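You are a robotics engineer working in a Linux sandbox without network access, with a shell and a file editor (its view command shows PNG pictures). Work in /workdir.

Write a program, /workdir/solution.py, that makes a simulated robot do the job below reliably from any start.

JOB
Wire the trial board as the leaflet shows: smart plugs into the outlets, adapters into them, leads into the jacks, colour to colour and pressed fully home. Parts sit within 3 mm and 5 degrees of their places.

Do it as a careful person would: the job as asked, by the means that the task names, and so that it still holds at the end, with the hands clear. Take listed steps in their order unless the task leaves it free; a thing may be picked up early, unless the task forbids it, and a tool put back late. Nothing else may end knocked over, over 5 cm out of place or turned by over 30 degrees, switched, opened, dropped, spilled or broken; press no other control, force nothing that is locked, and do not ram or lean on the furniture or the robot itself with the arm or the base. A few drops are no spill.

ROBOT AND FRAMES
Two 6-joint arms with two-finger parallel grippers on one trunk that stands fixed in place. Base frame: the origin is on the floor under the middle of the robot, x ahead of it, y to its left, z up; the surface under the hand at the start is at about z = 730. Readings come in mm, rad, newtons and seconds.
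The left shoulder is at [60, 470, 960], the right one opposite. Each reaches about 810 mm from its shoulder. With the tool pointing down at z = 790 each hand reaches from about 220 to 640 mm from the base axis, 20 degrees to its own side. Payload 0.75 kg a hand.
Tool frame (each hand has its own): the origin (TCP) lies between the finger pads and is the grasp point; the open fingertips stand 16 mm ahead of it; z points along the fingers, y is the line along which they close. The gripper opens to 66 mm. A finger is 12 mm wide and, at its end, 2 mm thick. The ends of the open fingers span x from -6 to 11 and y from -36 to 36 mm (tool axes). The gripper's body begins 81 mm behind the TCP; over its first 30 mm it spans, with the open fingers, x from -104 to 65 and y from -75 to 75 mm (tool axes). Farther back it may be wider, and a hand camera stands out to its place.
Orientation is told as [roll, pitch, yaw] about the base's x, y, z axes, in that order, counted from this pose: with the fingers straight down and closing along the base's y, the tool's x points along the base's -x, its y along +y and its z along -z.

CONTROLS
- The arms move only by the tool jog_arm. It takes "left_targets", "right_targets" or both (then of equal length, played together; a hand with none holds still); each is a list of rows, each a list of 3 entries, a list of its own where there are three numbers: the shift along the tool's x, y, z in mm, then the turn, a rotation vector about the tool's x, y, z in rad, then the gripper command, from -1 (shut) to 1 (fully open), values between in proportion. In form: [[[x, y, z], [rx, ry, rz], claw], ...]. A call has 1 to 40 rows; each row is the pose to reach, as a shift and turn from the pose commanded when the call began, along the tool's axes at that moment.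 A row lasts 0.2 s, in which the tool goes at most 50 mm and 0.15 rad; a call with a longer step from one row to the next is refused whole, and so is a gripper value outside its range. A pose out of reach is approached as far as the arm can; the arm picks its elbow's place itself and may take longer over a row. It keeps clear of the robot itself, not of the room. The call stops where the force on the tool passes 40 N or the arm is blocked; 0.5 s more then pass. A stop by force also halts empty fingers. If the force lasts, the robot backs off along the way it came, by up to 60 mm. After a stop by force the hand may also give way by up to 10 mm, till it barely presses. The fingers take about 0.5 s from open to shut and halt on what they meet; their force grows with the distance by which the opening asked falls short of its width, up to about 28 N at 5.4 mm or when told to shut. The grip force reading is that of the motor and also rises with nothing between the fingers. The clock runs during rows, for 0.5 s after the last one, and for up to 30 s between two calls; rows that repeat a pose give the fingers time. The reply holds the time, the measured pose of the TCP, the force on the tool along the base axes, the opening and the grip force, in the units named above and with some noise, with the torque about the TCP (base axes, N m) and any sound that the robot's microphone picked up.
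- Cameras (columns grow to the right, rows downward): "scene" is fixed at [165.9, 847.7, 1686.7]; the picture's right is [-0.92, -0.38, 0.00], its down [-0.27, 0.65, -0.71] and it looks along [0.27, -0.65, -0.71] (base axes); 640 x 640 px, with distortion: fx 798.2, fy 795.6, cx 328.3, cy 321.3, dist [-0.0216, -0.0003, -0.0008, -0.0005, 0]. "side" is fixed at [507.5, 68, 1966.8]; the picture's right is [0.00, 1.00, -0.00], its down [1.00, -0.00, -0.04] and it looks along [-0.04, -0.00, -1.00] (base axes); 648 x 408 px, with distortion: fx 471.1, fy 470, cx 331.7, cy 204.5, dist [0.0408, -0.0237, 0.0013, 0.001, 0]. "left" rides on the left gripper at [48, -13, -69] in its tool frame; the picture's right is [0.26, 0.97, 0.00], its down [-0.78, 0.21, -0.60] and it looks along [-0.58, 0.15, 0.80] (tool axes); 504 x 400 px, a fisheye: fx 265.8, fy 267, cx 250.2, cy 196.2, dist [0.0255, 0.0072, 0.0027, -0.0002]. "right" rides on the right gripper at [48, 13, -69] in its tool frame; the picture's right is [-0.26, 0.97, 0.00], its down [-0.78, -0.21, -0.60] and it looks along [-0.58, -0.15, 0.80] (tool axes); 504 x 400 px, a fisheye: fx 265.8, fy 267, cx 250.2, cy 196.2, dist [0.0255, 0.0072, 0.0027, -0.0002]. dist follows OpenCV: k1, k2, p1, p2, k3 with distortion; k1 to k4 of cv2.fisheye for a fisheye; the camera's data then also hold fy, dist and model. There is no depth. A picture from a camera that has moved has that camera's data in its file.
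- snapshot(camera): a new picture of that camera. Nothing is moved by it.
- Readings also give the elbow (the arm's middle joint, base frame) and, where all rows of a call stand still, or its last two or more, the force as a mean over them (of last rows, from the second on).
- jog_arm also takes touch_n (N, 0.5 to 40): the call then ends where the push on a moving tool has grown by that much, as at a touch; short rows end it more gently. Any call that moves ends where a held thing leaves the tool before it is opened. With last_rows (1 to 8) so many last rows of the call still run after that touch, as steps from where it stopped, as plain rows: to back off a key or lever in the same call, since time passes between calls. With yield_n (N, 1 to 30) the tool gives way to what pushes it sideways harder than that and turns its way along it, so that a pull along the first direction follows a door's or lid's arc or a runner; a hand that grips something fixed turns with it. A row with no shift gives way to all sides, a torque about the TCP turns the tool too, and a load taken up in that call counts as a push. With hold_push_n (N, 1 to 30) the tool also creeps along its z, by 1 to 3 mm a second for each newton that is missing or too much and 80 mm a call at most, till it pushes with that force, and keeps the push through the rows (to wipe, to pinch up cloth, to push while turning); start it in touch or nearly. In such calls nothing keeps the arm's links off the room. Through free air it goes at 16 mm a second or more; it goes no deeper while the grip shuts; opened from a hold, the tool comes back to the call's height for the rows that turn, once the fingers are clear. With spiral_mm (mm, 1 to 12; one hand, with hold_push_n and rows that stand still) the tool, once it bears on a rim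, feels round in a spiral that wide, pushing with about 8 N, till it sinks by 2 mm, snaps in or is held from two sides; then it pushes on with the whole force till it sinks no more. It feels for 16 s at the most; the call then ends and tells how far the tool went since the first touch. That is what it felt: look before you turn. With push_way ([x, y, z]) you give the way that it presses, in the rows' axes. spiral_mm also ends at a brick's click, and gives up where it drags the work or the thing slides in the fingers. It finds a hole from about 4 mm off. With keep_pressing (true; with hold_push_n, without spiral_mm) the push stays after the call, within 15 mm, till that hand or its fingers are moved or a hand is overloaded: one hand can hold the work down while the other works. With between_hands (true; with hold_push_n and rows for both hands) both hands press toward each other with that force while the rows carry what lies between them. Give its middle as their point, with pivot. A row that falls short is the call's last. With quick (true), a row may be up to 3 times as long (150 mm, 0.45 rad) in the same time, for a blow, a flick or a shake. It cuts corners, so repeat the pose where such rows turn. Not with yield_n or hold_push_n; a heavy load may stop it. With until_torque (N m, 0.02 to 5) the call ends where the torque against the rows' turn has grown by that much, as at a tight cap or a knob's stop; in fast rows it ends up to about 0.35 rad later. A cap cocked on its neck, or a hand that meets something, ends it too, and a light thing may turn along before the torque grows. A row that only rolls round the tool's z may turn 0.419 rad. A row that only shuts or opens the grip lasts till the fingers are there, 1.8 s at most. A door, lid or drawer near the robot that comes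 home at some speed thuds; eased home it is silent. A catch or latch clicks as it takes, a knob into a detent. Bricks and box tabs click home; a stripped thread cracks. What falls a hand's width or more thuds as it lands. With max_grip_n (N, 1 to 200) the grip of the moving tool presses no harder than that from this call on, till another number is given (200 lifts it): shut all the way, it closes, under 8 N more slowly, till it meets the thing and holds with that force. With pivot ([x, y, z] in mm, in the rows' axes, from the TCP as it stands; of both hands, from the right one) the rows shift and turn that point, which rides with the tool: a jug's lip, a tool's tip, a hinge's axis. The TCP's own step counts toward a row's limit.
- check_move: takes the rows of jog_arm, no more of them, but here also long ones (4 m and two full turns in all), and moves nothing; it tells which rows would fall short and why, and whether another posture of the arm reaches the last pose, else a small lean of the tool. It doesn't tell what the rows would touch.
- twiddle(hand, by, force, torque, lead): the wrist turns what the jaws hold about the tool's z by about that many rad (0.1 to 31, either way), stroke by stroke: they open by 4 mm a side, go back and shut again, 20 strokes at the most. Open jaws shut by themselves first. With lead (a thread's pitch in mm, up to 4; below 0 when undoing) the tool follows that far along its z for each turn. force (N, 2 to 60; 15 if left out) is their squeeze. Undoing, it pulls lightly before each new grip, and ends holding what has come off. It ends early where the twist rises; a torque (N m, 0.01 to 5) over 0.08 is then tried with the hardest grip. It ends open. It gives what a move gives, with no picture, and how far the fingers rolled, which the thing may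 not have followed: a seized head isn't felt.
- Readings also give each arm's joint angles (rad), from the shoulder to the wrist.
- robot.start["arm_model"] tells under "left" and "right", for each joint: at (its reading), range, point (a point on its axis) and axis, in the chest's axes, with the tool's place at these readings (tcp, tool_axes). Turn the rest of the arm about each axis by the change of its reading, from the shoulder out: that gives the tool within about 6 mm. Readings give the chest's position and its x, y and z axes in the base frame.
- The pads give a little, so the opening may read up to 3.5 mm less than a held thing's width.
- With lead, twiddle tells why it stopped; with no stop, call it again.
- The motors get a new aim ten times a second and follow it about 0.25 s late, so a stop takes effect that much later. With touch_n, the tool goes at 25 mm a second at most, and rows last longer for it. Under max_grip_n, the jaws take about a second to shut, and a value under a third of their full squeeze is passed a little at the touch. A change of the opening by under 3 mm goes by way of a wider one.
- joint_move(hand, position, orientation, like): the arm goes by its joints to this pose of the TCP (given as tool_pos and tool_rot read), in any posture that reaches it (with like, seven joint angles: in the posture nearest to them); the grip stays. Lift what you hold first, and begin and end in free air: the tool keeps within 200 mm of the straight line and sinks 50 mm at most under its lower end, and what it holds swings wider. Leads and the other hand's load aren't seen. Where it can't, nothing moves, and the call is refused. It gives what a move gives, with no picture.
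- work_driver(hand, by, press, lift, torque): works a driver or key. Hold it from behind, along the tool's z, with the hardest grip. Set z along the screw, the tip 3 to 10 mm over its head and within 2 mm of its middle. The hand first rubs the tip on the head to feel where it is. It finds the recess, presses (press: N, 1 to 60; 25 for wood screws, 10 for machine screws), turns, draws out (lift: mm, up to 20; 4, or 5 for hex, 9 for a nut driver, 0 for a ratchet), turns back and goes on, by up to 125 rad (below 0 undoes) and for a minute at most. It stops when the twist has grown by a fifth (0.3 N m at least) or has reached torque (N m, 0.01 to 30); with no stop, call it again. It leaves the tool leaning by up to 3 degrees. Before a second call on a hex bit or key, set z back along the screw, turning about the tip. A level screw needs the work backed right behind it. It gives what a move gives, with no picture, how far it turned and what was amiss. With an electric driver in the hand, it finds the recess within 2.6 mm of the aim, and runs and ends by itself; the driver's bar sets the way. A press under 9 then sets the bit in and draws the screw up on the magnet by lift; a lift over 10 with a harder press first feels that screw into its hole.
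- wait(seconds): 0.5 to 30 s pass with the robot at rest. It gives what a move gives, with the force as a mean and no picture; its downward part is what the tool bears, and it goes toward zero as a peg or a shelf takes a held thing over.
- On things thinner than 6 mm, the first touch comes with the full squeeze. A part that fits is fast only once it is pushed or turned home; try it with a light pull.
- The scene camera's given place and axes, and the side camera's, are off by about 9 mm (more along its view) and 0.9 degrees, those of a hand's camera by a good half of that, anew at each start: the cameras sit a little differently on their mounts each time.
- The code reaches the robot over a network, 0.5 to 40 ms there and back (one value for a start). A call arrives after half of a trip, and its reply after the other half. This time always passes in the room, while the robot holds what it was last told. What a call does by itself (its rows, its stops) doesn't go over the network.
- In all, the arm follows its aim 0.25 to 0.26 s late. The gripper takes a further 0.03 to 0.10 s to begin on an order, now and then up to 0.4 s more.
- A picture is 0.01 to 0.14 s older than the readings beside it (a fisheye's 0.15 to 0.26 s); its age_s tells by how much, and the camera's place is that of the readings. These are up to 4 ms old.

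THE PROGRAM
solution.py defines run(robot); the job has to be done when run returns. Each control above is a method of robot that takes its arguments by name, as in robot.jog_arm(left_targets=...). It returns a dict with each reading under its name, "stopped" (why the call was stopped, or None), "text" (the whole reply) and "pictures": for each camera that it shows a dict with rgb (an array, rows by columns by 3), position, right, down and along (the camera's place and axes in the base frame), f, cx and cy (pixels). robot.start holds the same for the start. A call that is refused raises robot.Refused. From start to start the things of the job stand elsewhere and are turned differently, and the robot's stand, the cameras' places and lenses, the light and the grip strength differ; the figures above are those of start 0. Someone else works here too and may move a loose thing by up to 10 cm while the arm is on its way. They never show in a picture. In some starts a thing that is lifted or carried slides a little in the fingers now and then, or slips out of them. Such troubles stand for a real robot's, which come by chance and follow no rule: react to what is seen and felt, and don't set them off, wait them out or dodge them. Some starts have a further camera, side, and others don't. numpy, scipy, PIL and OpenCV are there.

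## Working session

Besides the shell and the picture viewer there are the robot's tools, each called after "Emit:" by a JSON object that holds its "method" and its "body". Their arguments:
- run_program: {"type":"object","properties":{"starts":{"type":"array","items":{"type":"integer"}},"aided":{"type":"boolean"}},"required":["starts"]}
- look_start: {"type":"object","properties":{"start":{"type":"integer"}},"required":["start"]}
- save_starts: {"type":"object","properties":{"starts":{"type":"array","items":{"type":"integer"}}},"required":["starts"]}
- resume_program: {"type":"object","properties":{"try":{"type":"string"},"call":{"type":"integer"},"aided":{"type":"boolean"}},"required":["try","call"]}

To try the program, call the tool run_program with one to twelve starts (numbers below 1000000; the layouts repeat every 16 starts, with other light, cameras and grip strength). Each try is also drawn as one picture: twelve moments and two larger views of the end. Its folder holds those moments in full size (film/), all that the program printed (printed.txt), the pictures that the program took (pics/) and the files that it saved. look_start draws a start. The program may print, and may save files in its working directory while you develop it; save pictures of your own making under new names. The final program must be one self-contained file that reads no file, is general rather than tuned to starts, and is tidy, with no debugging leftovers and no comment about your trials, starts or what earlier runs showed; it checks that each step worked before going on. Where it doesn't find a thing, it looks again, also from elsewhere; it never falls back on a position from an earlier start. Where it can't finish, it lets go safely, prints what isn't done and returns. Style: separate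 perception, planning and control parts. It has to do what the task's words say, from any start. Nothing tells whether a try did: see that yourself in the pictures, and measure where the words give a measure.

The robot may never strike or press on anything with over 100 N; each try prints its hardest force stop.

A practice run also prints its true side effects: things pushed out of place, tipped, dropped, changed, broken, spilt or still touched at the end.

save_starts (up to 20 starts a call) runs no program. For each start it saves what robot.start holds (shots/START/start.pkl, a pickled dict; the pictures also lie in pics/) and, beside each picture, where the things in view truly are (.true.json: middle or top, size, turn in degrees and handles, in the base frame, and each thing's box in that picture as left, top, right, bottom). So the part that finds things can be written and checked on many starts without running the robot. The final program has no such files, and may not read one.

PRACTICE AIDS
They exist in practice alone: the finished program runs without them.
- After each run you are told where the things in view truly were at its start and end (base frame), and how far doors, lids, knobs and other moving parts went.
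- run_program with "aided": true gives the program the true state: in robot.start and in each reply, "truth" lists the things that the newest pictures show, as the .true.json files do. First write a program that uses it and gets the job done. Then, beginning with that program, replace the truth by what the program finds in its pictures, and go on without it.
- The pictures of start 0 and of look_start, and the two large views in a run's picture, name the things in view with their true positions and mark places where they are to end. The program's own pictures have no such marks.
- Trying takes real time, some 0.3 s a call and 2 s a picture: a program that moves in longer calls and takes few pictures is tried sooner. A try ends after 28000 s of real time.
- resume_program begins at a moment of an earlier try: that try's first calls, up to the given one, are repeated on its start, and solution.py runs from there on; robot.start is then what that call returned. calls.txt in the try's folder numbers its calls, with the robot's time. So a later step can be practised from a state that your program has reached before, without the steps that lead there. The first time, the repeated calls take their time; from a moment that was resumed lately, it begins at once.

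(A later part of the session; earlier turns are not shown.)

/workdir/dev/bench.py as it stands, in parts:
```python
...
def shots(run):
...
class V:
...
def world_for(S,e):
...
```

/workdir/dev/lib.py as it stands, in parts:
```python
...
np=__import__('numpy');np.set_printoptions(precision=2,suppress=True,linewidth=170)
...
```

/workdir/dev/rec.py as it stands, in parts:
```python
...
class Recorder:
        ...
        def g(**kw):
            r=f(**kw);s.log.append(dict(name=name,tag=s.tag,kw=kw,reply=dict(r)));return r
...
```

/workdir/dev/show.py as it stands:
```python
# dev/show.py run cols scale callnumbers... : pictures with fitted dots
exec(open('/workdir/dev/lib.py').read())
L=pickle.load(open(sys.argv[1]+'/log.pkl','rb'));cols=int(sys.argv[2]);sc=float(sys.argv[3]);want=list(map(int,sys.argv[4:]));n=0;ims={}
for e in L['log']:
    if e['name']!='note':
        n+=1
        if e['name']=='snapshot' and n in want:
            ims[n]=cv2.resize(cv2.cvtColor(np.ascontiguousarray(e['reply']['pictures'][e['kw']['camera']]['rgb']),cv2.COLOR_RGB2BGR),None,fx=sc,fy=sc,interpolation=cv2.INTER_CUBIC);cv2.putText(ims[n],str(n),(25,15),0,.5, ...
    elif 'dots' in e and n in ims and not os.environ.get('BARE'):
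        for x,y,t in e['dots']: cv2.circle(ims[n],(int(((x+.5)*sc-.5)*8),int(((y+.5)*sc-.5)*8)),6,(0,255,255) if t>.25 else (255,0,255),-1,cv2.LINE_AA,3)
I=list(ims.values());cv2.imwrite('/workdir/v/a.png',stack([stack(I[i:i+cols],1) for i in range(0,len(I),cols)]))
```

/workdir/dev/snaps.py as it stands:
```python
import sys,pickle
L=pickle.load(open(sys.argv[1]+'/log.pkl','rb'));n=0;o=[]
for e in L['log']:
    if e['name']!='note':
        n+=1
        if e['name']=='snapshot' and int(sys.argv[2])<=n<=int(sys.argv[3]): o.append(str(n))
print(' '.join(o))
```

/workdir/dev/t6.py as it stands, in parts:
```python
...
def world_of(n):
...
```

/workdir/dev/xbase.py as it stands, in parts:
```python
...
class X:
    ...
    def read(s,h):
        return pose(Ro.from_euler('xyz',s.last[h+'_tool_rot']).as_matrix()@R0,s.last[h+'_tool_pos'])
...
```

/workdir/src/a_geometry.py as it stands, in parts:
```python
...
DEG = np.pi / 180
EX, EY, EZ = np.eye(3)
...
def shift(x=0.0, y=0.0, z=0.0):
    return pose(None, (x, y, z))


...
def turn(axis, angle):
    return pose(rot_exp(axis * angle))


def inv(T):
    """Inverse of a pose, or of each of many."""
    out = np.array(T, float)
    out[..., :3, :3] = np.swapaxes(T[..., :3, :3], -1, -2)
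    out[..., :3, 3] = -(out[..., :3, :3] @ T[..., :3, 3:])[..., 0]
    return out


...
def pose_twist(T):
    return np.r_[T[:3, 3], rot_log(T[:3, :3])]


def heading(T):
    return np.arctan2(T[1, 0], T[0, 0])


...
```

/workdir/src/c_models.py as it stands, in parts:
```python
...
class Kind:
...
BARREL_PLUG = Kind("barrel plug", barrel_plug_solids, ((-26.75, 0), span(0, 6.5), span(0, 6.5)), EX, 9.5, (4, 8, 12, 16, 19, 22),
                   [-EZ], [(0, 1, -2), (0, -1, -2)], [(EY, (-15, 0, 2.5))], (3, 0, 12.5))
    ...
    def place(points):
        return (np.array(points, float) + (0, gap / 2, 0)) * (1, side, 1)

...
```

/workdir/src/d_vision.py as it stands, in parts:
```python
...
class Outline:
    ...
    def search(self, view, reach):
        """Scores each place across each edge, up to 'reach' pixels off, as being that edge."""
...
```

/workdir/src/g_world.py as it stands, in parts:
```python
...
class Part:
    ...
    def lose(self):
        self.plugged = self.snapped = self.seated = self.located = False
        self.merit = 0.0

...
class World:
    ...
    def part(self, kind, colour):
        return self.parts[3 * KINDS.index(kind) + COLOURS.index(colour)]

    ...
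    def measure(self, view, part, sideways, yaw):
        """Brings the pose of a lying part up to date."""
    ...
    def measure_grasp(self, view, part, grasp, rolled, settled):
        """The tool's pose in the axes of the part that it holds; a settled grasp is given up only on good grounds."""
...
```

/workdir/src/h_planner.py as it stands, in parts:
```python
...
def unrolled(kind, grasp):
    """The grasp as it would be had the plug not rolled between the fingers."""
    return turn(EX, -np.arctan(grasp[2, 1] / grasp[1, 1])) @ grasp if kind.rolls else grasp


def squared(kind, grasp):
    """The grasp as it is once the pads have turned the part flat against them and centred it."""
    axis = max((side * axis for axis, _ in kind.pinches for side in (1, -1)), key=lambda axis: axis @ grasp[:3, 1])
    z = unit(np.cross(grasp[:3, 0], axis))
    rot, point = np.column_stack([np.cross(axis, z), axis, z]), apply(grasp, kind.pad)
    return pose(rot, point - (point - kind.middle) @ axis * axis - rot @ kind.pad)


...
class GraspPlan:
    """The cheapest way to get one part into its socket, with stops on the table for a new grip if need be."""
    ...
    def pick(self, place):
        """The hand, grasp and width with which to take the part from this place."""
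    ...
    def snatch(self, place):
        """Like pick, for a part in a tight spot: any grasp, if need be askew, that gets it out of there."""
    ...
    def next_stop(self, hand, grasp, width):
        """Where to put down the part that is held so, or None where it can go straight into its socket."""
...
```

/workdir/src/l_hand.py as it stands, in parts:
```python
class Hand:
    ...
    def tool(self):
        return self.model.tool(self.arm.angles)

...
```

```bash
cd /workdir && cat src/l_hand.py src/m_job.py
```

```text
class Hand:
    """An arm with its camera and its load, moved by true poses of the tool."""

    def __init__(self, robot, name, world):
        self.name, self.world = name, world
        self.side = 1 if name == "left" else -1
        self.model = world.calibration.arms[name]
        self.arm = Arm(robot, name, self.model.linkage)
        self.eye = Eye(robot, name, self.model)
        self.load = None
        self.grasp = np.eye(4)
        self.width = 0.0

    @property
    def tool(self):
        return self.model.tool(self.arm.angles)

    @property
    def aim(self):
        return self.model.tool(self.arm.aim)

    @property
    def gripping(self):
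        return abs(self.arm.gap - self.width) < 4.5

    @property
    def askew(self):
        """Whether the fingers hold a plug by its edges."""
        return self.load.kind.rolls and self.arm.gap > self.width - 0.4

    @property
    def level_grasp(self):
        return unrolled(self.load.kind, self.grasp)

    def look(self):
        return self.eye.look(self.arm.gap)

    def outline(self):
        """Points on the hand and its load, in the tool's axes."""
        points = hand_points(max(self.arm.gap, 33 * (self.arm.claw + 1)))
        return np.r_[points, apply(inv(self.grasp), self.load.kind.outline)] if self.load else points

    def angles_for(self, tool):
        angles, linkage = self.model.angles(tool), self.model.linkage
        if linkage.spare_reach(tool) < 1.5 or (angles < linkage.limits[0]).any() or (angles > linkage.limits[1]).any():
            raise Trouble("a pose is out of the %s arm's reach" % self.name)
        return angles

    def travel(self, tool, pace=35.0):
        """Goes to a pose by a path that keeps clear of all that is known."""
        path = [self.angles_for(tool)]
        if self.world.board is not None:
            path = route(self.model, Obstacles(self.world, leads=True), self.outline(), self.arm.aim, path[0])
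        self.arm.move(path, pace)
        if self.arm.adrift:
            self.arm.rebase()

    def glide(self, tool, pace=8.0):
        """Goes to a pose on a straight line."""
        start = self.aim
        count = int(separation(start, tool)[0] / 20) + 1
        self.arm.move([self.angles_for(blend(start, tool, (i + 1) / count)) for i in range(count)], pace)

    def slide(self, step, pace=8.0):
        """Goes on from its aim by a step along the base axes."""
        self.glide(moved_by(self.aim, step), pace)

    def home_in(self, before, tool, within, tries):
        self.arm.home_in(self.angles_for(before), self.angles_for(tool), within, tries)

    def press(self, tool, way, force):
        self.arm.aim = self.angles_for(tool)
        self.arm.press(way, force)

    def draw_back(self, distance):
        self.glide(within_reach(self.model.linkage, self.aim @ shift(z=-distance)))

    def take(self, part, width):
        self.arm.grip(0)
        self.load, self.width, part.held = part, width, True
        self.grasp = squared(part.kind, inv(part.kind.levelled(part.pose)) @ self.tool)

    def let_go(self):
        """Opens the fingers and draws them back."""
        part, self.load = self.load, None
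        part.pose, part.held = self.tool @ inv(self.grasp), False
        self.arm.grip(max(self.width, self.arm.gap) + SPARE_OPENING)
        self.draw_back(APPROACH)

    def park(self):
        parked = looking_pose((330, 430 * self.side, 970), 0)
        if separation(self.tool, parked)[0] > 30:
            self.travel(parked, 42.0)


# =============================================================================
# The job
# =============================================================================

class Job:
    # Where a hand looks from: x, y toward its own side, z, pitch, yaw toward its own side.
    BOARD_VIEWS = ((390, 110, 930, 0, 0), (430, 90, 870, 25, -15))
    TABLE_VIEWS = ((340, 300, 920, 5, 0), (480, 320, 900, 20, 0), (340, 170, 920, 0, -20), (400, 430, 900, 10, 25),
                   (560, 230, 920, 25, -10), (330, 60, 900, -20, 0), (330, 330, 900, -25, 0), (560, 450, 920, 25, 10))
    TRIALS = np.array([(0, 0), (0, 0), (0, -1.3), (0, 1.3), (1.4, 0), (-1.4, 0)])  # aims (mm) across a socket's mouth
    FLUSH = 0.8  # a gap (mm) that no more pressing is spent on

    def __init__(self, robot):
        self.world = World(robot.start)
        self.hands = {name: Hand(robot, name, self.world) for name in HANDS}
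        self.plans = {}
        self.check_views = {}

    def call(self, name):
        """Hands the table over to one arm."""
        for hand in self.hands.values():
            if hand.name != name:
                hand.park()
        return self.hands[name]

    # ---- finding ----------------------------------------------------------------

    def look_from(self, name, tool):
        """A view from this pose, or None where the hand can't get there."""
        try:
            hand = self.call(name)
            hand.arm.open_to(66)
            hand.travel(tool, 42.0)
        except Trouble as trouble:
            print(trouble)
            return None
        picture = hand.eye.snapshot()
        if hand.eye.mount_count < 200 and hand.arm.gap > 64.5:
            hand.eye.measure_mount(picture)
        view = View(hand.eye, picture, hand.arm.gap)
        fit = self.world.sight_board(view)
        if fit:
            hand.eye.measure_glare(fit)
        return view

    def lookouts(self, name, places):
        side = self.hands[name].side
        return [(name, looking_pose((x, y * side, z), pitch, yaw * side)) for x, y, z, pitch, yaw in places]

    def survey(self):
        world = self.world
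        for hand in self.hands.values():
            hand.arm.rebase()
        for name, kinds in (("left", (ADAPTER, BARREL_PLUG)), ("right", (SMART_PLUG,))):
            for lookout in self.lookouts(name, self.BOARD_VIEWS):
                self.look_from(*lookout)
            for lookout in self.lookouts(name, self.TABLE_VIEWS):
                unsure = [p for p in world.parts if p.kind in kinds and not p.sure]
                view = self.look_from(*lookout) if unsure or world.board is None else None
                if view:
                    world.search(view, unsure)
        if world.board is None:
            raise Missing("the board is not to be found")

    def locate(self, part):
        """Searches for a part and its fellows: round its last place, then all over the table."""
        world = self.world
        fellows = [p for p in world.parts if p.kind is part.kind and not p.plugged]
        last = apply(part.pose, part.kind.middle) if part.pose is not None else np.array([400.0, 0, 0])
        by_socket = norm(last - (world.board @ part.socket())[:3, 3]) < 60
        last[2] = last[2] if by_socket else TABLE_Z + 20
        for fellow in fellows:
            fellow.lose()

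        def search(lookouts, done):
            for lookout in lookouts:
                view = None if done() else self.look_from(*lookout)
                if view and by_socket:
                    world.find_in_socket(view, part)
                if view and not part.plugged:
                    world.search(view, fellows, part)

        search(viewpoints(world, last), lambda: part.sure)
        for name in HANDS if last[1] > 0 else HANDS[::-1]:
            search(self.lookouts(name, self.BOARD_VIEWS[:1] + self.TABLE_VIEWS), lambda: part.merit)
        if not part.merit:
            raise Missing("the %s is not to be found" % part.name)
        search(viewpoints(world, apply(part.pose, part.kind.middle)), lambda: part.sure)
        part.located = True
        self.plans.clear()

    # ---- taking and leaving -----------------------------------------------------

    def pick(self, part, name, grasp, width):
        hand, world = self.call(name), self.world

        def target(back=0.0):
            return part.kind.levelled(part.pose) @ grasp @ shift(z=-back)

        hand.arm.open_to(width + SPARE_OPENING)
        part.pose = world.place_of(part)
        planned = part.pose
        hand.travel(target(APPROACH))
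        world.measure(hand.look(), part, 8, 5)
        distance, angle = separation(*map(part.kind.levelled, (planned, part.pose)))
        if distance > 20 or angle > 15 * DEG:
            raise Trouble("the %s has moved" % part.name)
        part.failed_grasps.append((name, grasp))
        hand.home_in(target(APPROACH), target(25), 2.0, 2)
        world.measure(hand.look(), part, 3, 2)
        hand.glide(target(), 5)
        hand.take(part, width)
        if not hand.gripping:
            hand.let_go()
            raise Trouble("the fingers did not close on the %s" % part.name)
        if not part.plugged:
            hand.slide(28 * EZ, 5)
        self.check_load(hand, settled=False)
        part.failed_grasps.pop()

    def check_load(self, hand, settled=True):
        """Measures how the part lies in the fingers; returns the view."""
        if not hand.gripping:
            raise Trouble("the %s is not in the hand" % hand.load.name)
        view = hand.look()
        hand.grasp = self.world.measure_grasp(view, hand.load, hand.grasp, hand.askew, settled)
        return view

    def put_down(self, hand, station):
        part = hand.load
        hand.travel(moved_by(station, 25 * EZ) @ hand.level_grasp)
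        self.check_load(hand)
        hand.glide(station @ hand.level_grasp, 4)
        hand.let_go()
        part.pose, part.in_the_way = station, False
        if part.kind.rolls:  # its lead may flick it round
            part.lose()
            self.world.search(hand.look(), [part], part)
        else:
            self.world.measure(hand.look(), part, 5, 5)

    def lay_aside(self, hand):
        """Leaves the held part on the bare table, however it sits in the fingers."""
        part = hand.load
        tool = laying_pose(self.world, part, hand.model, hand.tool, hand.outline())
        if hand.tool[2, 3] < 850:
            hand.draw_back(15)
        hand.travel(moved_by(tool, 30 * EZ))
        hand.glide(tool, 4)
        part.lose()
        hand.let_go()

    # ---- plugging in ------------------------------------------------------------

    def sight_socket(self, hand, strained=False):
        """Looks at the held part and its socket together; returns the socket's pose and the part's pose in it."""
        part, view = hand.load, self.check_load(hand)
        socket = self.world.measure_socket(view, part, [(part.shape, view.tool @ inv(hand.grasp))], strained)
        return socket, inv(socket) @ view.tool @ inv(hand.grasp)

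    def enter(self, hand):
        """Gets the prongs into the mouth of the socket, trying round it if need be; returns the socket's pose."""
        part, kind = hand.load, hand.load.kind
        asides = np.insert(self.TRIALS, np.abs(kind.way).argmax(), 0, 1)

        def before(socket, distance, aside=asides[0]):
            return socket @ shift(*(aside - (kind.prong + distance) * kind.way)) @ hand.level_grasp

        hand.travel(before(self.world.board @ part.socket(), 18))
        socket, _ = self.sight_socket(hand)
        way = socket[:3, :3] @ kind.way
        for aside in asides:
            for distance in (5, 3, 3, 3):
                hand.home_in(before(socket, 18, aside), before(socket, distance, aside), 0.8, 3)
                socket, lie = self.sight_socket(hand)
                miss, distance = kind.tip(lie)
                if norm(miss - aside) < 0.75 and 1 < distance < 6:
                    break
            hand.slide((distance + 6.5) * way, 2)
            lie = self.sight_socket(hand, True)[1]
            if not kind.entered(lie):
                hand.press(hand.aim, way, kind.forces[0])
                lie = self.sight_socket(hand, True)[1]
            if kind.entered(lie):
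                part.plugged, part.lie = True, lie
                return socket
            hand.glide(before(socket, 18), 5)
            self.check_load(hand, settled=False)
        raise Trouble("the %s does not enter its socket" % part.name)

    def press_home(self, hand, socket):
        """Pushes harder and harder, against the part's lean, till it has snapped in and lies flush or sticks askew."""
        part, kind, grasp = hand.load, hand.load.kind, hand.level_grasp
        way, snaps = socket[:3, :3] @ kind.way, hand.arm.snaps
        lean, boost = np.zeros(3), 0.0
        part.pushes += 1
        try:
            for count, force in enumerate(kind.forces):
                former_gap, snapped = kind.gap(part.lie), part.snapped or hand.arm.snaps > snaps
                slant = np.eye(3) if kind.rolls else rot_exp(-4 * lean)
                hand.press(socket @ pose(rot_exp(lean)) @ grasp, socket[:3, :3] @ slant @ kind.way, force + boost)
                part.lie = self.sight_socket(hand, True)[1]
                gap, tilt = kind.gap(part.lie), rot_log(kind.levelled(part.lie)[:3, :3])
                stuck = former_gap - gap < 0.25
                if (snapped or hand.arm.snaps > snaps) and gap < self.FLUSH:
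                    break
                if stuck and (snapped and kind.seated(part.lie) or count > 2 and norm(tilt) > 2 * DEG):
                    break
                lean = np.clip(lean - 0.7 * tilt, -3 * DEG, 3 * DEG)
                if not kind.rolls:
                    boost = np.clip(boost + 0.7 * (force + 2 - hand.arm.force[2]), -5, 10)
            hand.press(socket @ part.lie @ hand.grasp, way, 0)
        finally:
            part.snapped |= hand.arm.snaps > snaps

    def check_seat(self, hand, part):
        self.check_views[part] = hand.name, hand.tool
        self.world.measure_lie(hand.look(), part)

    def insert(self, hand):
        part = hand.load
        socket = self.sight_socket(hand)[0] if part.plugged else self.enter(hand)
        self.press_home(hand, socket)
        hand.let_go()
        self.check_seat(hand, part)

    # ---- the whole --------------------------------------------------------------

    def plan(self, part, *questions):
        """Puts each question to the plain plan, then to the one that may turn the part any way, till there is an answer."""
        for question in questions:
            for anyhow in (False, True):
                if (part, anyhow) not in self.plans:
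                    self.plans[part, anyhow] = GraspPlan(self.world, part, anyhow)
                try:
                    return question(self.plans[part, anyhow])
                except Trouble as trouble:
                    refusal = trouble
        raise refusal

    def holder_of(self, part):
        return next((hand for hand in self.hands.values() if hand.load is part), None)

    def carry(self, hand):
        """Takes the held part to its socket, or to a place where it can be gripped anew."""
        part, station = hand.load, None
        if not part.plugged:
            station = self.plan(part, lambda plan: plan.next_stop(hand.name, hand.level_grasp, hand.width))
        if part.kind is ADAPTER and not part.plugged:
            for tool in lead_detour(self.world, part, hand.tool)[:None if station is None else -1]:
                hand.travel(within_reach(hand.model.linkage, tool))
        if station is None:
            self.insert(hand)
        else:
            self.put_down(hand, station)

    def advance(self, part):
        """Takes a part one step toward its socket."""
        hand, place = self.holder_of(part), self.world.place_of(part)
        if hand:
            self.carry(hand)
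        elif not (part.sure or part.located):
            self.locate(part)
        else:
            try:
                choice = self.plan(part, lambda plan: plan.pick(place), lambda plan: plan.snatch(place))
            except Trouble:
                part.lose()
                raise Missing("there is no way to grasp the " + part.name)
            self.pick(part, *choice)

    def recover(self, part, trouble, again):
        """Brings the hands into a known state after a step has gone wrong, maybe not for the first time."""
        hand, blocked = self.holder_of(part), isinstance(trouble, Blocked)
        if hand and part.plugged:
            if not blocked:
                hand.press(hand.tool, self.world.board[:3, :3] @ part.kind.way, 0)
            hand.let_go()
            self.check_seat(hand, part)
        elif hand:
            hand.arm.grip(0)
            if not hand.gripping:
                part.lose()
                hand.let_go()
            elif again or not blocked:
                self.lay_aside(hand)
        elif blocked:
            if not part.plugged:
                part.lose()
            for hand in self.hands.values():
                if hand.tool[2, 3] < 880:
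                    hand.draw_back(30)

    def pursue(self, part, reached, steps):
        """Goes on with a part, getting over what goes wrong, till the aim is reached or out of reach."""
        dead_ends = failures = part.pushes = 0
        self.plans.clear()
        for _ in range(steps):
            if reached() or dead_ends > 3 or part.pushes > 4:
                break
            try:
                self.advance(part)
                failures = 0
            except Trouble as trouble:
                print(trouble)
                dead_ends += isinstance(trouble, Missing)
                failures += 1
                try:
                    self.recover(part, trouble, failures > 1)
                except Trouble as further:
                    print(further)

    def install(self, part):
        self.pursue(part, lambda: part.done, 36)
        if not part.done:
            raise Trouble("the %s could not be plugged in" % part.name)

    def clear_away(self, barrel):
        """Lays an adapter's barrel plug in its lane before the next lead can come to lie on it."""
        barrel.lose()
        barrel.in_the_way = True
        self.pursue(barrel, lambda: not barrel.in_the_way, 12)
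        barrel.in_the_way = False
        if barrel.held:
            self.lay_aside(self.holder_of(barrel))

    def inspect(self):
        """Looks over the wired board, and closely at what seems amiss; an adapter's seat tells its smart plug's too."""
        world = self.world
        for kind in (BARREL_PLUG, ADAPTER):
            parts = [part for part in world.parts if part.kind is kind]
            middle = np.mean([apply(world.place_of(part), kind.middle) for part in parts], 0)
            tool = looking_pose(middle, 25) @ shift(z=-90)
            name = min(HANDS, key=lambda name: posture_cost(self.hands[name].model, tool))
            for part in world.doubtful(self.look_from(name, tool), parts):
                if part in self.check_views and world.doubtful(self.look_from(*self.check_views[part]), [part]):
                    part.seated = False

    def work(self):
        for _ in range(3):
            for part in self.world.parts:
                barrel = self.world.part(BARREL_PLUG, part.colour)
                if not part.done:
                    self.install(part)
                    if part.kind is ADAPTER and not barrel.plugged:
                        self.clear_away(barrel)
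            self.inspect()
            if all(part.done for part in self.world.parts):
                return

    def leave(self):
        """Empties the hands and takes them away."""
        for hand in self.hands.values():
            try:
                if hand.load:
                    hand.let_go() if hand.load.plugged else self.lay_aside(hand)
                hand.park()
            except Trouble as trouble:
                print(trouble)


def run(robot):
    job = Job(robot)
    try:
        job.survey()
        job.work()
    except Trouble as trouble:
        print(trouble)
    job.leave()
    undone = [part.name for part in job.world.parts if not part.done]
    print("Not done: " + ", ".join(undone) if undone else "Done: all nine plugs are seated.")
```

```bash
cd /workdir && cat dev/t4.py dev/t6.py dev/bench.py dev/lib.py dev/full.sh dev/mk.sh
```

```text
exec(open('dev/lib.py').read())
def ypr(T):
    z=T[:3,2];return f"{np.degrees(np.arccos(-z[2])):.0f}"
for n in map(int,sys.argv[1:]):
    s=pickle.load(open(f'shots/{n}/start.pkl','rb'));W=World(s);W.calibration.board=shift(502,130 if n==1 else 30,730);T={}
    for f in glob.glob(f'shots/{n}/pics/*.true.json'):
        for t in json.load(open(f))['things']:T[t['name']]=t
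    for p in W.parts:
        if p.name not in T: continue
        t=T[p.name];k=p.kind;R=turn(EZ,(t['yaw']+(-90 if k is BARREL_PLUG else 90))*DEG)
        p.pose=shift(*t['centre'][:2],0)@R@(shift(-k.middle[0],0,751) if k.holder else k.rests[0]);p.holder=p.pose if k.holder else None
    print('start',n)
    for p in W.parts:
        if p.pose is None: continue
        t=time.time();o=p.name[:9]
        try:
            G=GraspPlan(W,p,False);place=p.pose;cnt=0
            while place is not None and (cnt:=cnt+1)<4:
                h,g,w=G.pick(place);o+=f" {h[0]} p{np.degrees(np.arctan2(g[0,2],-g[2,2])):.0f} x{(g@np.r_[p.kind.pad,1])[0]:.0f}{'' if g[1,1]>.9 else '*'} tilt{ypr(place@g)} sp{G.models[HANDS.index(h)].linkage.spare_reach(place@g):.0f}"
                place=G.next_stop(h,g,w)
                if place is not None:o+=f" ->[{place[0,3]:.0f},{place[1,3]:.0f} y{heading(place)/DEG:.0f} x^{np.degrees(np.arcsin(place[2,0])):.0f} tilt{ypr(place@g)}]"
            o+=f" seat sp{G.models[HANDS.index(h)].linkage.spare_reach(W.board@p.socket()@g):.0f}"
        except Trouble as e:o+=str(e)
        print('  ',o,round(time.time()-t,1));p.plugged=True
exec(open('dev/lib.py').read())
def world_of(n):
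    s=pickle.load(open(f'shots/{n}/start.pkl','rb'));W=World(s);W.calibration.board=shift(502,130 if n==1 else 30,730);T={}
    for f in glob.glob(f'shots/{n}/pics/*.true.json'):
        for t in json.load(open(f))['things']:T[t['name']]=t
    for p in W.parts:
        if p.name not in T: continue
        t=T[p.name];k=p.kind;R=turn(EZ,(t['yaw']+(-90 if k is BARREL_PLUG else 90))*DEG)
        p.pose=shift(*t['centre'][:2],0)@R@(shift(-k.middle[0],0,751) if k.holder else k.rests[0]);p.holder=p.pose if k.holder else None
    return W
# collects (picture, note, gap, board note, call) from runs
exec(open('/workdir/dev/lib.py').read())
def shots(run):
    L=pickle.load(open(run+'/log.pkl','rb'));n=0;gap={h:66 for h in HANDS};out={}
    for e in L['log']:
        if e['name']!='note':
            n+=1
            for h in HANDS: gap[h]=e.get('reply',{}).get(h+'_finger_gap',gap[h])
            if e['name']=='snapshot': h=e['kw']['camera'];out[n]=dict(pic=e['reply']['pictures'][h],gap=gap[h],hand=h,n=n,run=run,notes=[],board=None)
        elif n in out and 'fit' in e:
            if e['fit']=='board': out[n]['board']=e['view']
            else: out[n]['notes'].append(e)
    return out
class V:
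    def __init__(s,S,e):
        s.photo=Photo(S['pic'],e['glare']);s.camera=e['camera'];s.tool=e['tool'];s.mount=e['mount'];s.hand=S['hand']
        s.fingers=(fingers_shape(int(round(np.clip(S['gap'],0,66)))),s.tool);s.photo.hide(s.camera,[s.fingers])
def world_for(S,e):
    W=World.__new__(World);W.parts=[Part(k,c) for k in KINDS for c in COLOURS]
    class C: board=None
    W.calibration=C()
    for nm,T in e['others']:
        if nm=='board': C.board=T
        elif nm[1]!='holder': p=W.part(KINDS[nm[0]],nm[1]);p.pose=T;p.merit=30.
    part=[p for p in W.parts if p.name==e['fit']][0];part.held=e['held'];part.merit=30.
    return W,part
import sys,pickle,glob,json,time,os
np=__import__('numpy');np.set_printoptions(precision=2,suppress=True,linewidth=170)
for f in sorted(glob.glob('/workdir/src/*.py')): exec(compile(open(f).read(),f,'exec'))
exec(open('/workdir/dev/zoom.py').read())
def overlay(pic,items,s=2,box=None):
    """items: (outline, view)"""
    im=cv2.cvtColor(np.ascontiguousarray(pic['rgb']),cv2.COLOR_RGB2BGR)
    box=box or (0,0,im.shape[1],im.shape[0])
    z=zoom(im,box,s,grid=0)
    for o,view in items:
        if not len(o): continue
        o.search(view,4);g,t=o.match(np.zeros(len(o)),1.5)
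        for p,tt in zip(o.origin,t):
            q=(p-box[:2]+.5)*s-.5
            cv2.circle(z,(int(round(q[0]*8)),int(round(q[1]*8))),8,(0,255,255) if tt>.25 else (255,0,255),-1,cv2.LINE_AA,3)
    return z
class FakeRobot:
    def __init__(s,L): s.start=L['start']
def truth_of(L):
    T={}
    def add(t):
        t=t['things'] if isinstance(t,dict) and 'things' in t else t
        for x in t: T[x['name']]=x
    add(L['start'].get('truth',[]))
    for e in L['log']:
        if 'reply' in e: add(e['reply'].get('truth',[]))
    return T
def pics_of(L):
    last=L['start']
    for e in L['log']:
        if e['name']=='snapshot':
            h=e['kw']['camera']
            if h in HANDS: yield h,e['reply']['pictures'][h],last[h+'_finger_gap'],e
        elif 'reply' in e and 'left_finger_gap' in e['reply']: last=e['reply']
#!/bin/bash
cd /workdir; dev/mk.sh dev/rec.py dev/state.py dev/hooks.py dev/e9.py
#!/bin/bash
# dev/mk.sh extra files... -> solution.py
cd /workdir; cat src/*.py "$@" > solution.py; python3 -m py_compile solution.py && wc -l solution.py
```

```bash
cd /workdir && cat dev/hooks.py dev/e9.py dev/rec.py dev/state.py dev/brief.sh dev/picks.py
```

```text
import sys
_print=print
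def shape_name(sh):
    for i,k in enumerate(KINDS):
        if sh is k.holder: return (i,'holder')
        for c in COLOURS:
            if sh is k.shapes[c]: return (i,c)
    return 'board'
def _hooks(robot):
    np.set_printoptions(precision=1,suppress=True,linewidth=200)
    LOG=open('dbg.txt','w')
    def log(*a): _print(len([e for e in robot.log if e['name']!='note']),*a,file=LOG,flush=True)
    globals()['log']=log;globals()['print']=lambda *a:(log('PRINT',*a),_print(*a) if 'Done:' in str(a) or 'done:' in str(a) else 0)
    def dots(f):
        o=f.outline
        if len(o)<8: return np.zeros((0,3))
        m=o.linearise(f.view)[0];return np.c_[o.origin+m[:,None]*o.normal,o.match(m,2.)[1]].astype(np.float32)
    def note(s,view,part,f):
        robot.note(fit=part.name,dots=dots(f),view=f.view,q=f.quality,mount=view.mount,glare=view.photo.glare,held=part.held,camera=view.camera,tool=view.tool,holder=part.holder,others=[(shape_name(b[0]),b[1]) for b in s.bodies([part])])
    def wrap(cls,name):
        def deco(g):
            f=getattr(cls,name);setattr(cls,name,lambda *a,**k:g(f,*a,**k))
        return deco
    fits=[]
    @wrap(World,'fit_part')
    def _(f,s,view,part,*a,**k): r=f(s,view,part,*a,**k);fits.append((part,r));return r
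    @wrap(World,'refit')
    def _(f,s,view,part,guesses,*a,**k):
        fits.clear();guess=guesses[0];r=f(s,view,part,guesses,*a,**k);b=r or max((x[1] for x in fits),key=lambda x:x.merit);note(s,view,part,b);t=pose_twist(inv(guess)@b.pose)
        log(f"  fit{'' if r else ' FAILED'} {part.name} q{b.quality:.2f} n{b.count:.0f} sup{b.support:.2f} x{len(fits)} d",t[:3],t[3:]/DEG,f'z{b.pose[2,3]:.0f} roll{np.arctan2(b.pose[2,1],b.pose[2,2])/DEG:.0f}');return r
    @wrap(World,'measure_grasp')
    def _(f,s,view,part,g,*a):
        fits.clear()
        try: r=f(s,view,part,g,*a)
        except Trouble: log('  grasp FAILED');raise
        t=pose_twist(g@inv(r));T=view.tool@inv(r);F=[x[1] for x in fits];b=min(F,key=lambda x:norm(x.pose[:3,3]-T[:3,3]));note(s,view,part,b)
        log(f"  {'SLID' if a[1] and (norm(t[:3])>1.5 or norm(t[3:])>3*DEG) else 'grasp'} q{b.quality:.2f}",t[:3],t[3:]/DEG);return r
    @wrap(World,'lie_in')
    def _(f,s,view,p,S):
        r=f(s,view,p,S);log('  lie',p.name,*(() if r is None else (r[:3,3],rot_log(r[:3,:3])/DEG)));return r
    @wrap(World,'search')
    def _(f,s,view,parts,*a):
        fits.clear();t=_time.process_time();f(s,view,parts,*a);o=''
        for p in parts:
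            F=[x[1] for x in fits if x[0] is p]
            if F: b=max(F,key=lambda x:x.merit);note(s,view,p,b);o+=f" {p.name[:7]} q{b.quality:.2f} m{b.merit:.0f}={p.merit:.0f}"
        log('  search',o,f'{_time.process_time()-t:.0f}s')
    @wrap(World,'fit_board')
    def _(f,s,view,*a,**k):
        r=f(s,view,*a,**k)
        if r: robot.note(fit='board',dots=dots(r),view=r.view,q=r.quality)
        log('  board'+'+'*bool(a[0]),r and f'q{r.quality:.2f} n{r.count:.0f} s{r.surprise:.0f}');return r
    @wrap(Job,'sight_socket')
    def _(f,s,hand,*a):
        S,lie=f(s,hand,*a);k=hand.load.kind;m,d=k.tip(lie);log('  tip',m[np.abs(k.way)<.5],f'd {d:.1f} rot',rot_log(lie[:3,:3])/DEG,'F',hand.arm.force,'snaps',hand.arm.snaps);return S,lie
    @wrap(Job,'check_seat')
    def _(f,s,hand,p):
        f(s,hand,p);log('SEAT',p.name,p.lie[:3,3],rot_log(p.lie[:3,:3])/DEG,'seated' if p.seated else 'NOT SEATED','snapped' if p.snapped else 'NO SNAP')
    def traced(cls,name,show):
        @wrap(cls,name)
        def _(f,s,*a,**k): log(name.upper(),show(s,*a));return f(s,*a,**k)
    traced(Job,'pick',lambda s,p,n,g,w:f"{p.name} {n} at {p.pose[:3,3]} y{heading(p.pose)/DEG:.0f} up{p.pose[2,:3]} g{g[:3,3]} pitch {np.arctan2(g[0,2],-g[2,2])/DEG:.0f}{'' if g[1,1]>.9 else '*'}")
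    traced(Job,'put_down',lambda s,h,st:f"{st[:3,3]} y{heading(st)/DEG:.0f} up{st[2,:3]} gap {h.arm.gap}")
    traced(Job,'lay_aside',lambda s,h:'');traced(Job,'inspect',lambda s:'');traced(Job,'locate',lambda s,p:p.name);traced(Job,'insert',lambda s,h:f"{h.load.name} {h.name} gap {h.arm.gap} grasp {rot_log(h.grasp[:3,:3]@TOOL_DOWN)/DEG}")
    @wrap(Arm,'press')
    def _(f,s,w,F): log('  press',f"{F:.0f}");f(s,w,F)
    traced(GraspPlan,'snatch',lambda s,p:'')
    @wrap(Job,'install')
    def _(f,s,p):
        _pickle.dump(get_state(s,robot.start),open(f"ckpt_{len([e for e in robot.log if e['name']!='note'])}.pkl",'wb'))
        f(s,p)
    @wrap(Arm,'home_in')
    def _(f,s,b,g,*a,**k):
        n=len(robot.log);f(s,b,g,*a,**k);log('  home',len(robot.log)-n,s.pose[:3,3]-s.linkage.forward(g)[:3,3],round(separation(s.pose,s.linkage.forward(g))[1]/DEG,1),'trim',s.trim[s.way,np.arange(6)]*1e3)


_run=run
def run(robot):
    robot=Recorder(robot);_hooks(robot)
    try: _run(robot)
    finally: robot.save()
import pickle as _pickle, time as _time
class Recorder:
    def __init__(s,robot):
        s._r=robot;s.start=robot.start;s.Refused=robot.Refused;s.log=[];s.tag='';s.probe=lambda:None
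    def __getattr__(s,name):
        f=getattr(s._r,name)
        def g(**kw):
            r=f(**kw);s.log.append(dict(name=name,tag=s.tag,kw=kw,reply=dict(r)));return r
        return g
    def note(s,**kw): s.log.append(dict(name='note',tag=s.tag,**kw))
    def save(s): _pickle.dump(dict(start=dict(s.start),log=s.log),open('log.pkl','wb'))
def toolT(p,pitch=0,yaw=0,roll=0):
    return pose(rot_exp(EZ*yaw*DEG)@rot_exp(-EY*pitch*DEG)@rot_exp(EX*roll*DEG)@TOOL_DOWN,p)
def get_state(J,start):
    import copy
    def plain(o,skip=()): return {k:v for k,v in o.__dict__.items() if k not in skip and (isinstance(v,(np.ndarray,float,int,bool,list,type(None),np.generic)) and k not in('load',))}
    C=J.world.calibration
    s=dict(start);s['pictures']={h:{**start['pictures'][h],'rgb':np.zeros((1,1,3),np.uint8)} for h in HANDS};s.pop('truth',None)
    return copy.deepcopy(dict(start=s,cal=plain(C),errors={h:C.arms[h].errors for h in HANDS},parts=[plain(p) for p in J.world.parts],
        hands={h:dict(hand=plain(H),arm=plain(H.arm),eye=plain(H.eye),load=H.load and J.world.parts.index(H.load)) for h,H in J.hands.items()}))
def from_state(robot,S):
    robot.start=S['start'];J=Job(robot);C=J.world.calibration;C.__dict__.update(S['cal'])
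    for p,d in zip(J.world.parts,S['parts']): p.__dict__.update(d)
    for h,H in J.hands.items():
        d=S['hands'][h];C.arms[h].errors=S['errors'][h];H.__dict__.update(d['hand']);H.arm.__dict__.update(d['arm']);H.eye.__dict__.update(d['eye']);H.load=None if d['load'] is None else J.world.parts[d['load']]
    return J
#!/bin/bash
# key lines of a dbg.txt (V=1: also tips and presses); optional from/to call numbers
if [ -n "$V" ]; then X='^$'; else X='  tip\|  press\|  search'; fi
awk -v a=${2:-0} -v b=${3:-99999} '$1>=a && $1<=b' $1/dbg.txt | grep -v ' board q0.[789]\| board q1' | grep -v 'fit [a-z].*q\(0.[89]\|1.0\)' | grep -v '  home \|  grasp q\|  lie ' | grep -v 'board None' | grep -v "$X" | sed 's/  */ /g;s/\[ /[/g;s/ \]/]/g;s/ smart plug/S/;s/ adapter/A/;s/ barrel plug/B/;s/-0\. /0 /g;s/0\. /0 /g;s/(the readings are from.*//;s/; the commanded pose.*//;s/up\[0 0 1.\] //;s/ g\[[^]]*\]//;s/the force on the tool passed its limit at //' | uniq | cut -c1-150
import sys,re
for run in sys.argv[1:]:
    o=run.split('start')[1]+':';last=None
    for l in open(run+'/dbg.txt'):
        w=l.split();N=lambda s:','.join(str(round(float(x))) for x in s.split()[:2])
        if w[1]=='PICK':
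            name=w[2][0]+w[3][0].upper();m=re.search(r'(left|right) at \[(.*?)\] y(\S+) up\[(.*?)\]',l);up=float(m[4].split()[0])
            if name!=last: o+=' '+name+('\n   '*0)
            o+=(f"{m[1][0].upper()}{N(m[2])}/{m[3]}{'^%.1f'%up if abs(up)>.15 else ''}" if name[1]=='B' else m[1][0].upper());last=name
        elif w[1]=='PUT_DOWN': o+='_' if last[1]!='B' or float(w[-1])<12.6 else '~'
        elif w[1]=='INSERT': o+='>'
        elif w[1]=='LAY_ASIDE': o+='A'*(o[-1]!='!' or o[-2]!='A')
        elif w[1]=='SEAT': o+='' if 'seated snapped' in l else '?'
        elif w[1]=='PRINT' and 'one:' not in l: o+='#' if ' N ' in l else '!'*(o[-1]!='!')
    print(o[:420])
```

```bash
cd /workdir && cat > dev/t7.py <<'EOF'
exec(open('dev/t6.py').read())
def ypr(T):
    z=T[:3,2];return f"{np.degrees(np.arccos(-z[2])):.0f}"
def chain(W,p,place):
    t=time.time();o=p.name[:9]
    try:
        G=GraspPlan(W,p,False);cnt=0
        while place is not None and (cnt:=cnt+1)<4:
            try: h,g,w=G.pick(place)
            except Trouble: h,g,w=G.snatch(place);o+=' SNATCH'
            g2=unrolled(p.kind,squared(p.kind,g))
            o+=f" {h[0]} p{np.degrees(np.arctan2(g[0,2],-g[2,2])):.0f}{'' if g[1,1]>.9 else '*'} tilt{ypr(place@g)}"
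            p.held=True;place=G.next_stop(h,g2,w);p.held=False;p.in_the_way=False
            if place is not None:o+=f" ->[{place[0,3]:.0f},{place[1,3]:.0f} y{heading(place)/DEG:.0f}]";p.pose=place
    except Trouble as e:o+=' '+str(e)
    print('  ',o,round(time.time()-t,1))
for n in map(int,sys.argv[1:]):
    W=world_of(n);print('start',n)
    for p in W.parts[:6]:p.plugged=True
    for p in W.parts[6:]:
        if p.pose is None: continue
        p.in_the_way=True;chain(W,p,p.pose)
W=world_of(11)
for p in W.parts:p.plugged=True
p=W.part(BARREL_PLUG,'red');p.plugged=False
for pos,y in (((438,-4,743),123),((438,-4,743),-57),((466,-182,748),20),((466,-182,748),100),((446,-4,736.5),90),((440,60,736.5),180),((440,60,736.5),0),((470,-60,748),90)):
    p.pose=shift(*pos)@turn(EZ,y*DEG)@shift(*-p.kind.middle);print(pos,y,end='');chain(W,p,p.pose)
EOF
timeout 500 python3 dev/t7.py 1 2 9 11 2>&1 | tail -40
```

```text
start 1
   blue barr l p0 tilt0 ->[288,-53 y-100] l p23 tilt23 1.3
   red barre l p8* tilt8 ->[373,5 y20] r p23 tilt23 1.1
   green bar l p8* tilt8 ->[332,92 y60] r p23 tilt23 1.3
start 2
   blue barr l p-15* tilt15 ->[292,-67 y80] r p8 tilt8 1.1
   red barre l p8 tilt8 ->[303,0 y0] r p15 tilt15 1.2
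   green bar l p0* tilt0 ->[335,89 y40] r p23 tilt23 0.9
start 9
   blue barr l p-15* tilt15 ->[292,-67 y80] r p8 tilt8 1.0
   red barre l p8 tilt8 ->[303,0 y0] r p15 tilt15 1.2
   green bar l p0* tilt0 ->[335,89 y40] r p23 tilt23 0.8
start 11
   blue barr l p-15* tilt15 ->[292,-67 y80] r p8 tilt8 1.0
   red barre l p8 tilt8 ->[303,0 y0] r p15 tilt15 1.1
   green bar l p8* tilt8 ->[332,92 y60] r p23 tilt23 0.7
(438, -4, 743) 123   red barre SNATCH l p-22* tilt25 ->[332,12 y60] r p15 tilt15 1.5
(438, -4, 743) -57   red barre SNATCH l p15 tilt19 ->[303,0 y0] r p15 tilt15 1.7
(466, -182, 748) 20   red barre r p15 tilt15 0.8
(466, -182, 748) 100   red barre SNATCH r p0 tilt12 1.4
(446, -4, 736.5) 90   red barre no way to grasp the red barrel plug 0.9
(440, 60, 736.5) 180   red barre l p-22* tilt23 ->[332,12 y60] r p15 tilt15 1.2
(440, 60, 736.5) 0   red barre l p23 tilt23 ->[338,0 y0] r p15 tilt15 1.2
(470, -60, 748) 90   red barre no way to grasp the red barrel plug 0.9
```

```bash
cd /workdir && timeout 500 python3 dev/t4.py 4 5 10 2>&1 | tail -40
```

```text
start 4
   blue smar r p23 x-4 tilt23 sp134 seat sp40 3.8
   red smart r p15 x-4 tilt15 sp61 ->[287,46 y-60 x^-36 tilt21] l p23 x4 tilt14 sp59 seat sp31 5.2
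   green sma r p15 x-4 tilt15 sp90 ->[287,46 y-60 x^-36 tilt21] l p23 x4 tilt14 sp59 seat sp79 4.5
   blue adap l p30 x-12 tilt30 sp79 ->[287,45 y-60 x^-44 tilt14] r p23 x-3 tilt22 sp91 seat sp37 7.4
   red adapt l p23 x-3 tilt23 sp78 seat sp34 6.6
   green ada l p15 x-3 tilt15 sp70 seat sp63 4.4
   blue barr l p15 x-15 tilt15 sp187 ->[335,-89 y-40 x^0 tilt15] r p15 x-15 tilt15 sp126 seat sp78 1.0
   red barre l p15 x-15* tilt15 sp221 ->[338,0 y0 x^0 tilt15] r p15 x-15 tilt15 sp90 seat sp144 0.9
   green bar l p8 x-15* tilt8 sp273 ->[332,92 y60 x^0 tilt8] r p23 x-15 tilt23 sp75 seat sp132 0.8
start 5
   blue smar r p15 x-4 tilt15 sp265 seat sp23 3.7
   red smart r p0 x-4 tilt0 sp242 ->[287,46 y-60 x^-36 tilt36] l p23 x4 tilt14 sp59 seat sp31 5.1
   green sma r p-8 x-4 tilt8 sp209 ->[372,-44 y-20 x^27 tilt19] l p8 x4 tilt34 sp91 seat sp40 4.4
   blue adap l p30 x-12 tilt30 sp41 ->[287,45 y-60 x^-44 tilt14] r p23 x-3 tilt22 sp91 seat sp38 7.2
   red adapt l p23 x-3 tilt23 sp42 seat sp33 6.3
   green ada l p15 x-3 tilt15 sp36 seat sp63 4.1
   blue barr l p8 x-15 tilt8 sp170 ->[303,-85 y-20 x^0 tilt8] r p8 x-15 tilt8 sp157 seat sp58 1.0
   red barre l p15 x-15* tilt15 sp185 ->[338,0 y0 x^0 tilt15] r p15 x-15 tilt15 sp90 seat sp144 0.9
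   green bar l p8 x-15* tilt8 sp238 ->[332,92 y60 x^0 tilt8] r p23 x-15 tilt23 sp75 seat sp132 0.9
start 10
   blue smar r p23 x-4 tilt23 sp81 seat sp40 4.1
   red smart r p15 x-4 tilt15 sp186 ->[285,4 y-40 x^-36 tilt21] l p30 x-4 tilt6 sp59 seat sp52 4.2
   green sma r p0 x-4 tilt0 sp97 ->[373,0 y0 x^27 tilt27] l p8 x4 tilt34 sp97 seat sp40 5.1
   blue adap l p38 x-12 tilt38 sp39 seat sp15 7.5
   red adapt l p23 x-3 tilt23 sp64 seat sp34 4.0
   green ada l p8 x-3 tilt8 sp73 seat sp43 3.4
   blue barr l p-15 x-15* tilt15 sp136 ->[292,-67 y80 x^0 tilt15] r p8 x-15 tilt8 sp177 seat sp58 0.9
   red barre l p8 x-15 tilt8 sp183 ->[303,0 y0 x^0 tilt8] r p15 x-15 tilt15 sp104 seat sp144 1.0
   green bar l p8 x-15* tilt8 sp250 ->[332,92 y60 x^0 tilt8] r p23 x-15 tilt23 sp75 seat sp132 1.2
```

```bash
cd /workdir && cat > dev/b4.py <<'EOF'
exec(open('dev/bench.py').read())
run=sys.argv[1];S=shots(run)
for n in map(int,sys.argv[2:]):
    s=S[n]
    for e in s['notes']:
        v=V(s,e);W,p=world_for(s,e);T=e['camera']@e['view'];t=time.time()
        if e['held']:
            try:
                g=W.measure_grasp(v,p,inv(T)@v.tool,True,False);T2=v.tool@inv(g);print(n,p.name,'held q',round(e['q'],2),pose_twist(inv(T)@T2)*[1,1,1,57,57,57],round(time.time()-t,1))
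            except Trouble as x: print(n,x)
        else:
            p.pose=T
            try: W.measure(v,p,8,5);print(n,p.name,'lying q',round(e['q'],2),pose_twist(inv(T)@p.pose)*[1,1,1,57,57,57],round(time.time()-t,1))
            except Trouble as x: print(n,x)
            p.lose();W.search(v,[p],p);print('   search',p.merit,pose_twist(inv(T)@p.pose)*[1,1,1,57,57,57],round(time.time()-t,1))
EOF
dev/brief.sh runs/016_start9 120 160; timeout 280 python3 dev/b4.py runs/016_start9 146 237 2>&1 | tail; timeout 100 python3 dev/snaps.py runs/016_start2 300 330
```

```text
121 INSERT redS left gap 35.6 grasp [-2.4 -24.5 0.5]
128 SEAT redS [0.7 0.1 0.2] [-0.5 0.1 -0.2] seated snapped
128 PICK greenS right at [439.4 -363.9 749.1] y30 pitch -8
137 fit greenS q0.75 n148 sup0.40 x2 d [-0.1 -0.5 0.2] [0.1 -0.4 0.1] z777 roll-0
137 PUT_DOWN [337.5 0 746.] y0 up[0.4 0 0.9] gap 35.2
143 PICK greenS left at [337.1 -1.6 745.] y0 up[0.4 0 0.9] pitch 8
146 fit FAILED greenS q0.95 n261 sup-0.01 x1 d [0.5 -0.5 0.8] [-0.1 0.7 -0.3] z747 roll-0
146 PRINT the greenS is not where it was
146 LOCATE greenS
157 PRINT no way to grasp the greenS
157 LOCATE greenS
146 green smart plug lying q 0.95 [-0.   -0.01  0.01 -0.01  0.   -0.01] 0.4
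   search 0.0 [-0.   -0.01  0.01 -0.01  0.   -0.01] 0.5
237 green smart plug held q 0.62 [-10.02  -0.     0.18  -0.15  -0.02 179.07] 2.8
237 green smart plug held q 0.62 [-10.02  -0.     0.18  -0.15  -0.02 179.07] 3.0
303 305 307 309 311 315 317 319 323 327
```

```bash
cd /workdir && dev/brief.sh runs/016_start9 160 260 | head -30; timeout 100 python3 dev/show.py runs/016_start9 2 1 146 237 2>&1 | tail -3
```

```text
167 PICK greenS right at [312.8 -5.2 778.1] y180 up[-0.5 0 -0.8] pitch 135
176 PUT_DOWN [369. -135.6 756.] y120 up[-1. 0 0.] gap 35.4
178 fit FAILED greenS q0.00 n0 sup0.40 x3 d [0 0 0.] [0 0 0.] z781 roll-55
178 grasp FAILED
178 PRINT the greenS is not to be seen in the hand
180 PUT_DOWN [369. -135.6 756.] y120 up[-1. 0 0.] gap 35.4
182 fit FAILED greenS q0.00 n0 sup0.40 x3 d [0 0 0.] [0 0 0.] z781 roll-70
182 grasp FAILED
182 PRINT the greenS is not to be seen in the hand
184 PUT_DOWN [369. -135.6 756.] y120 up[-1. 0 0.] gap 35.4
186 fit FAILED greenS q0.00 n0 sup0.40 x3 d [0 0 -0.] [0 0 0.] z780 roll-132
186 grasp FAILED
186 PRINT the greenS is not to be seen in the hand
188 LAY_ASIDE 
192 LOCATE greenS
197 PICK greenS right at [275.1 31.7 746.1] y119 up[0.4 0 0.9] pitch -15
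207 PUT_DOWN [337.5 0 746.] y0 up[0.4 0 0.9] gap 35.4
213 PICK greenS left at [339.7 2.6 745.3] y-1 up[0.4 0 0.9] pitch 8
216 fit FAILED greenS q0.96 n231 sup-0.01 x1 d [0.1 -0.5 0.8] [-0.4 1.1 -0.2] z747 roll-0
216 PRINT the greenS is not where it was
216 LOCATE greenS
228 PICK greenS left at [330.1 1.8 739.5] y180 up[-0.4 0 0.9] pitch 15
230 fit greenS q0.79 n231 sup0.51 x2 d [2.2 -1.6 -3.7] [-0.6 0.4 -0.8] z742 roll-0
237 fit greenS q0.62 n222 sup0.53 x3 d [-2.3 -0.1 -0.4] [0 0 -0.2] z767 roll-0
237 INSERT greenS left gap 35.2 grasp [-0.3 -15. 0.2]
239 fit greenS q0.70 n250 sup0.46 x3 d [-0.1 -0.1 0.3] [-0.1 -0.1 -0.1] z801 roll0
243 fit greenS q0.74 n255 sup0.46 x2 d [0 0.1 -0.1] [0.1 0.1 -0.] z789 roll0
247 fit greenS q0.75 n254 sup0.47 x2 d [0 0 -0.] [0 0 -0.] z789 roll0
250 fit greenS q0.75 n255 sup0.46 x2 d [0 0 0.] [-0.1 0 -0.] z789 roll0
254 fit greenS q0.76 n255 sup0.45 x2 d [0 0 -0.] [-0.1 0 -0.] z789 roll-0
```

View /workdir/v/a.png

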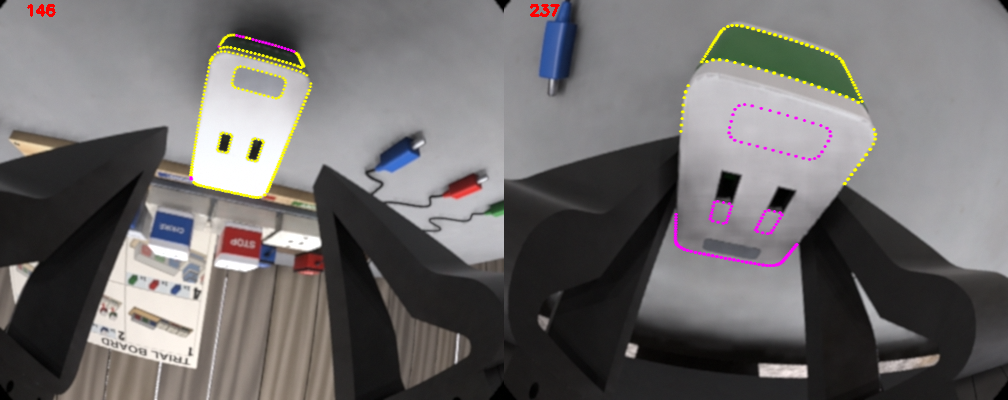

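```bash
cd /workdir && dev/full.sh && cp -r src bak/src_017
```

```text
2283 solution.py
```

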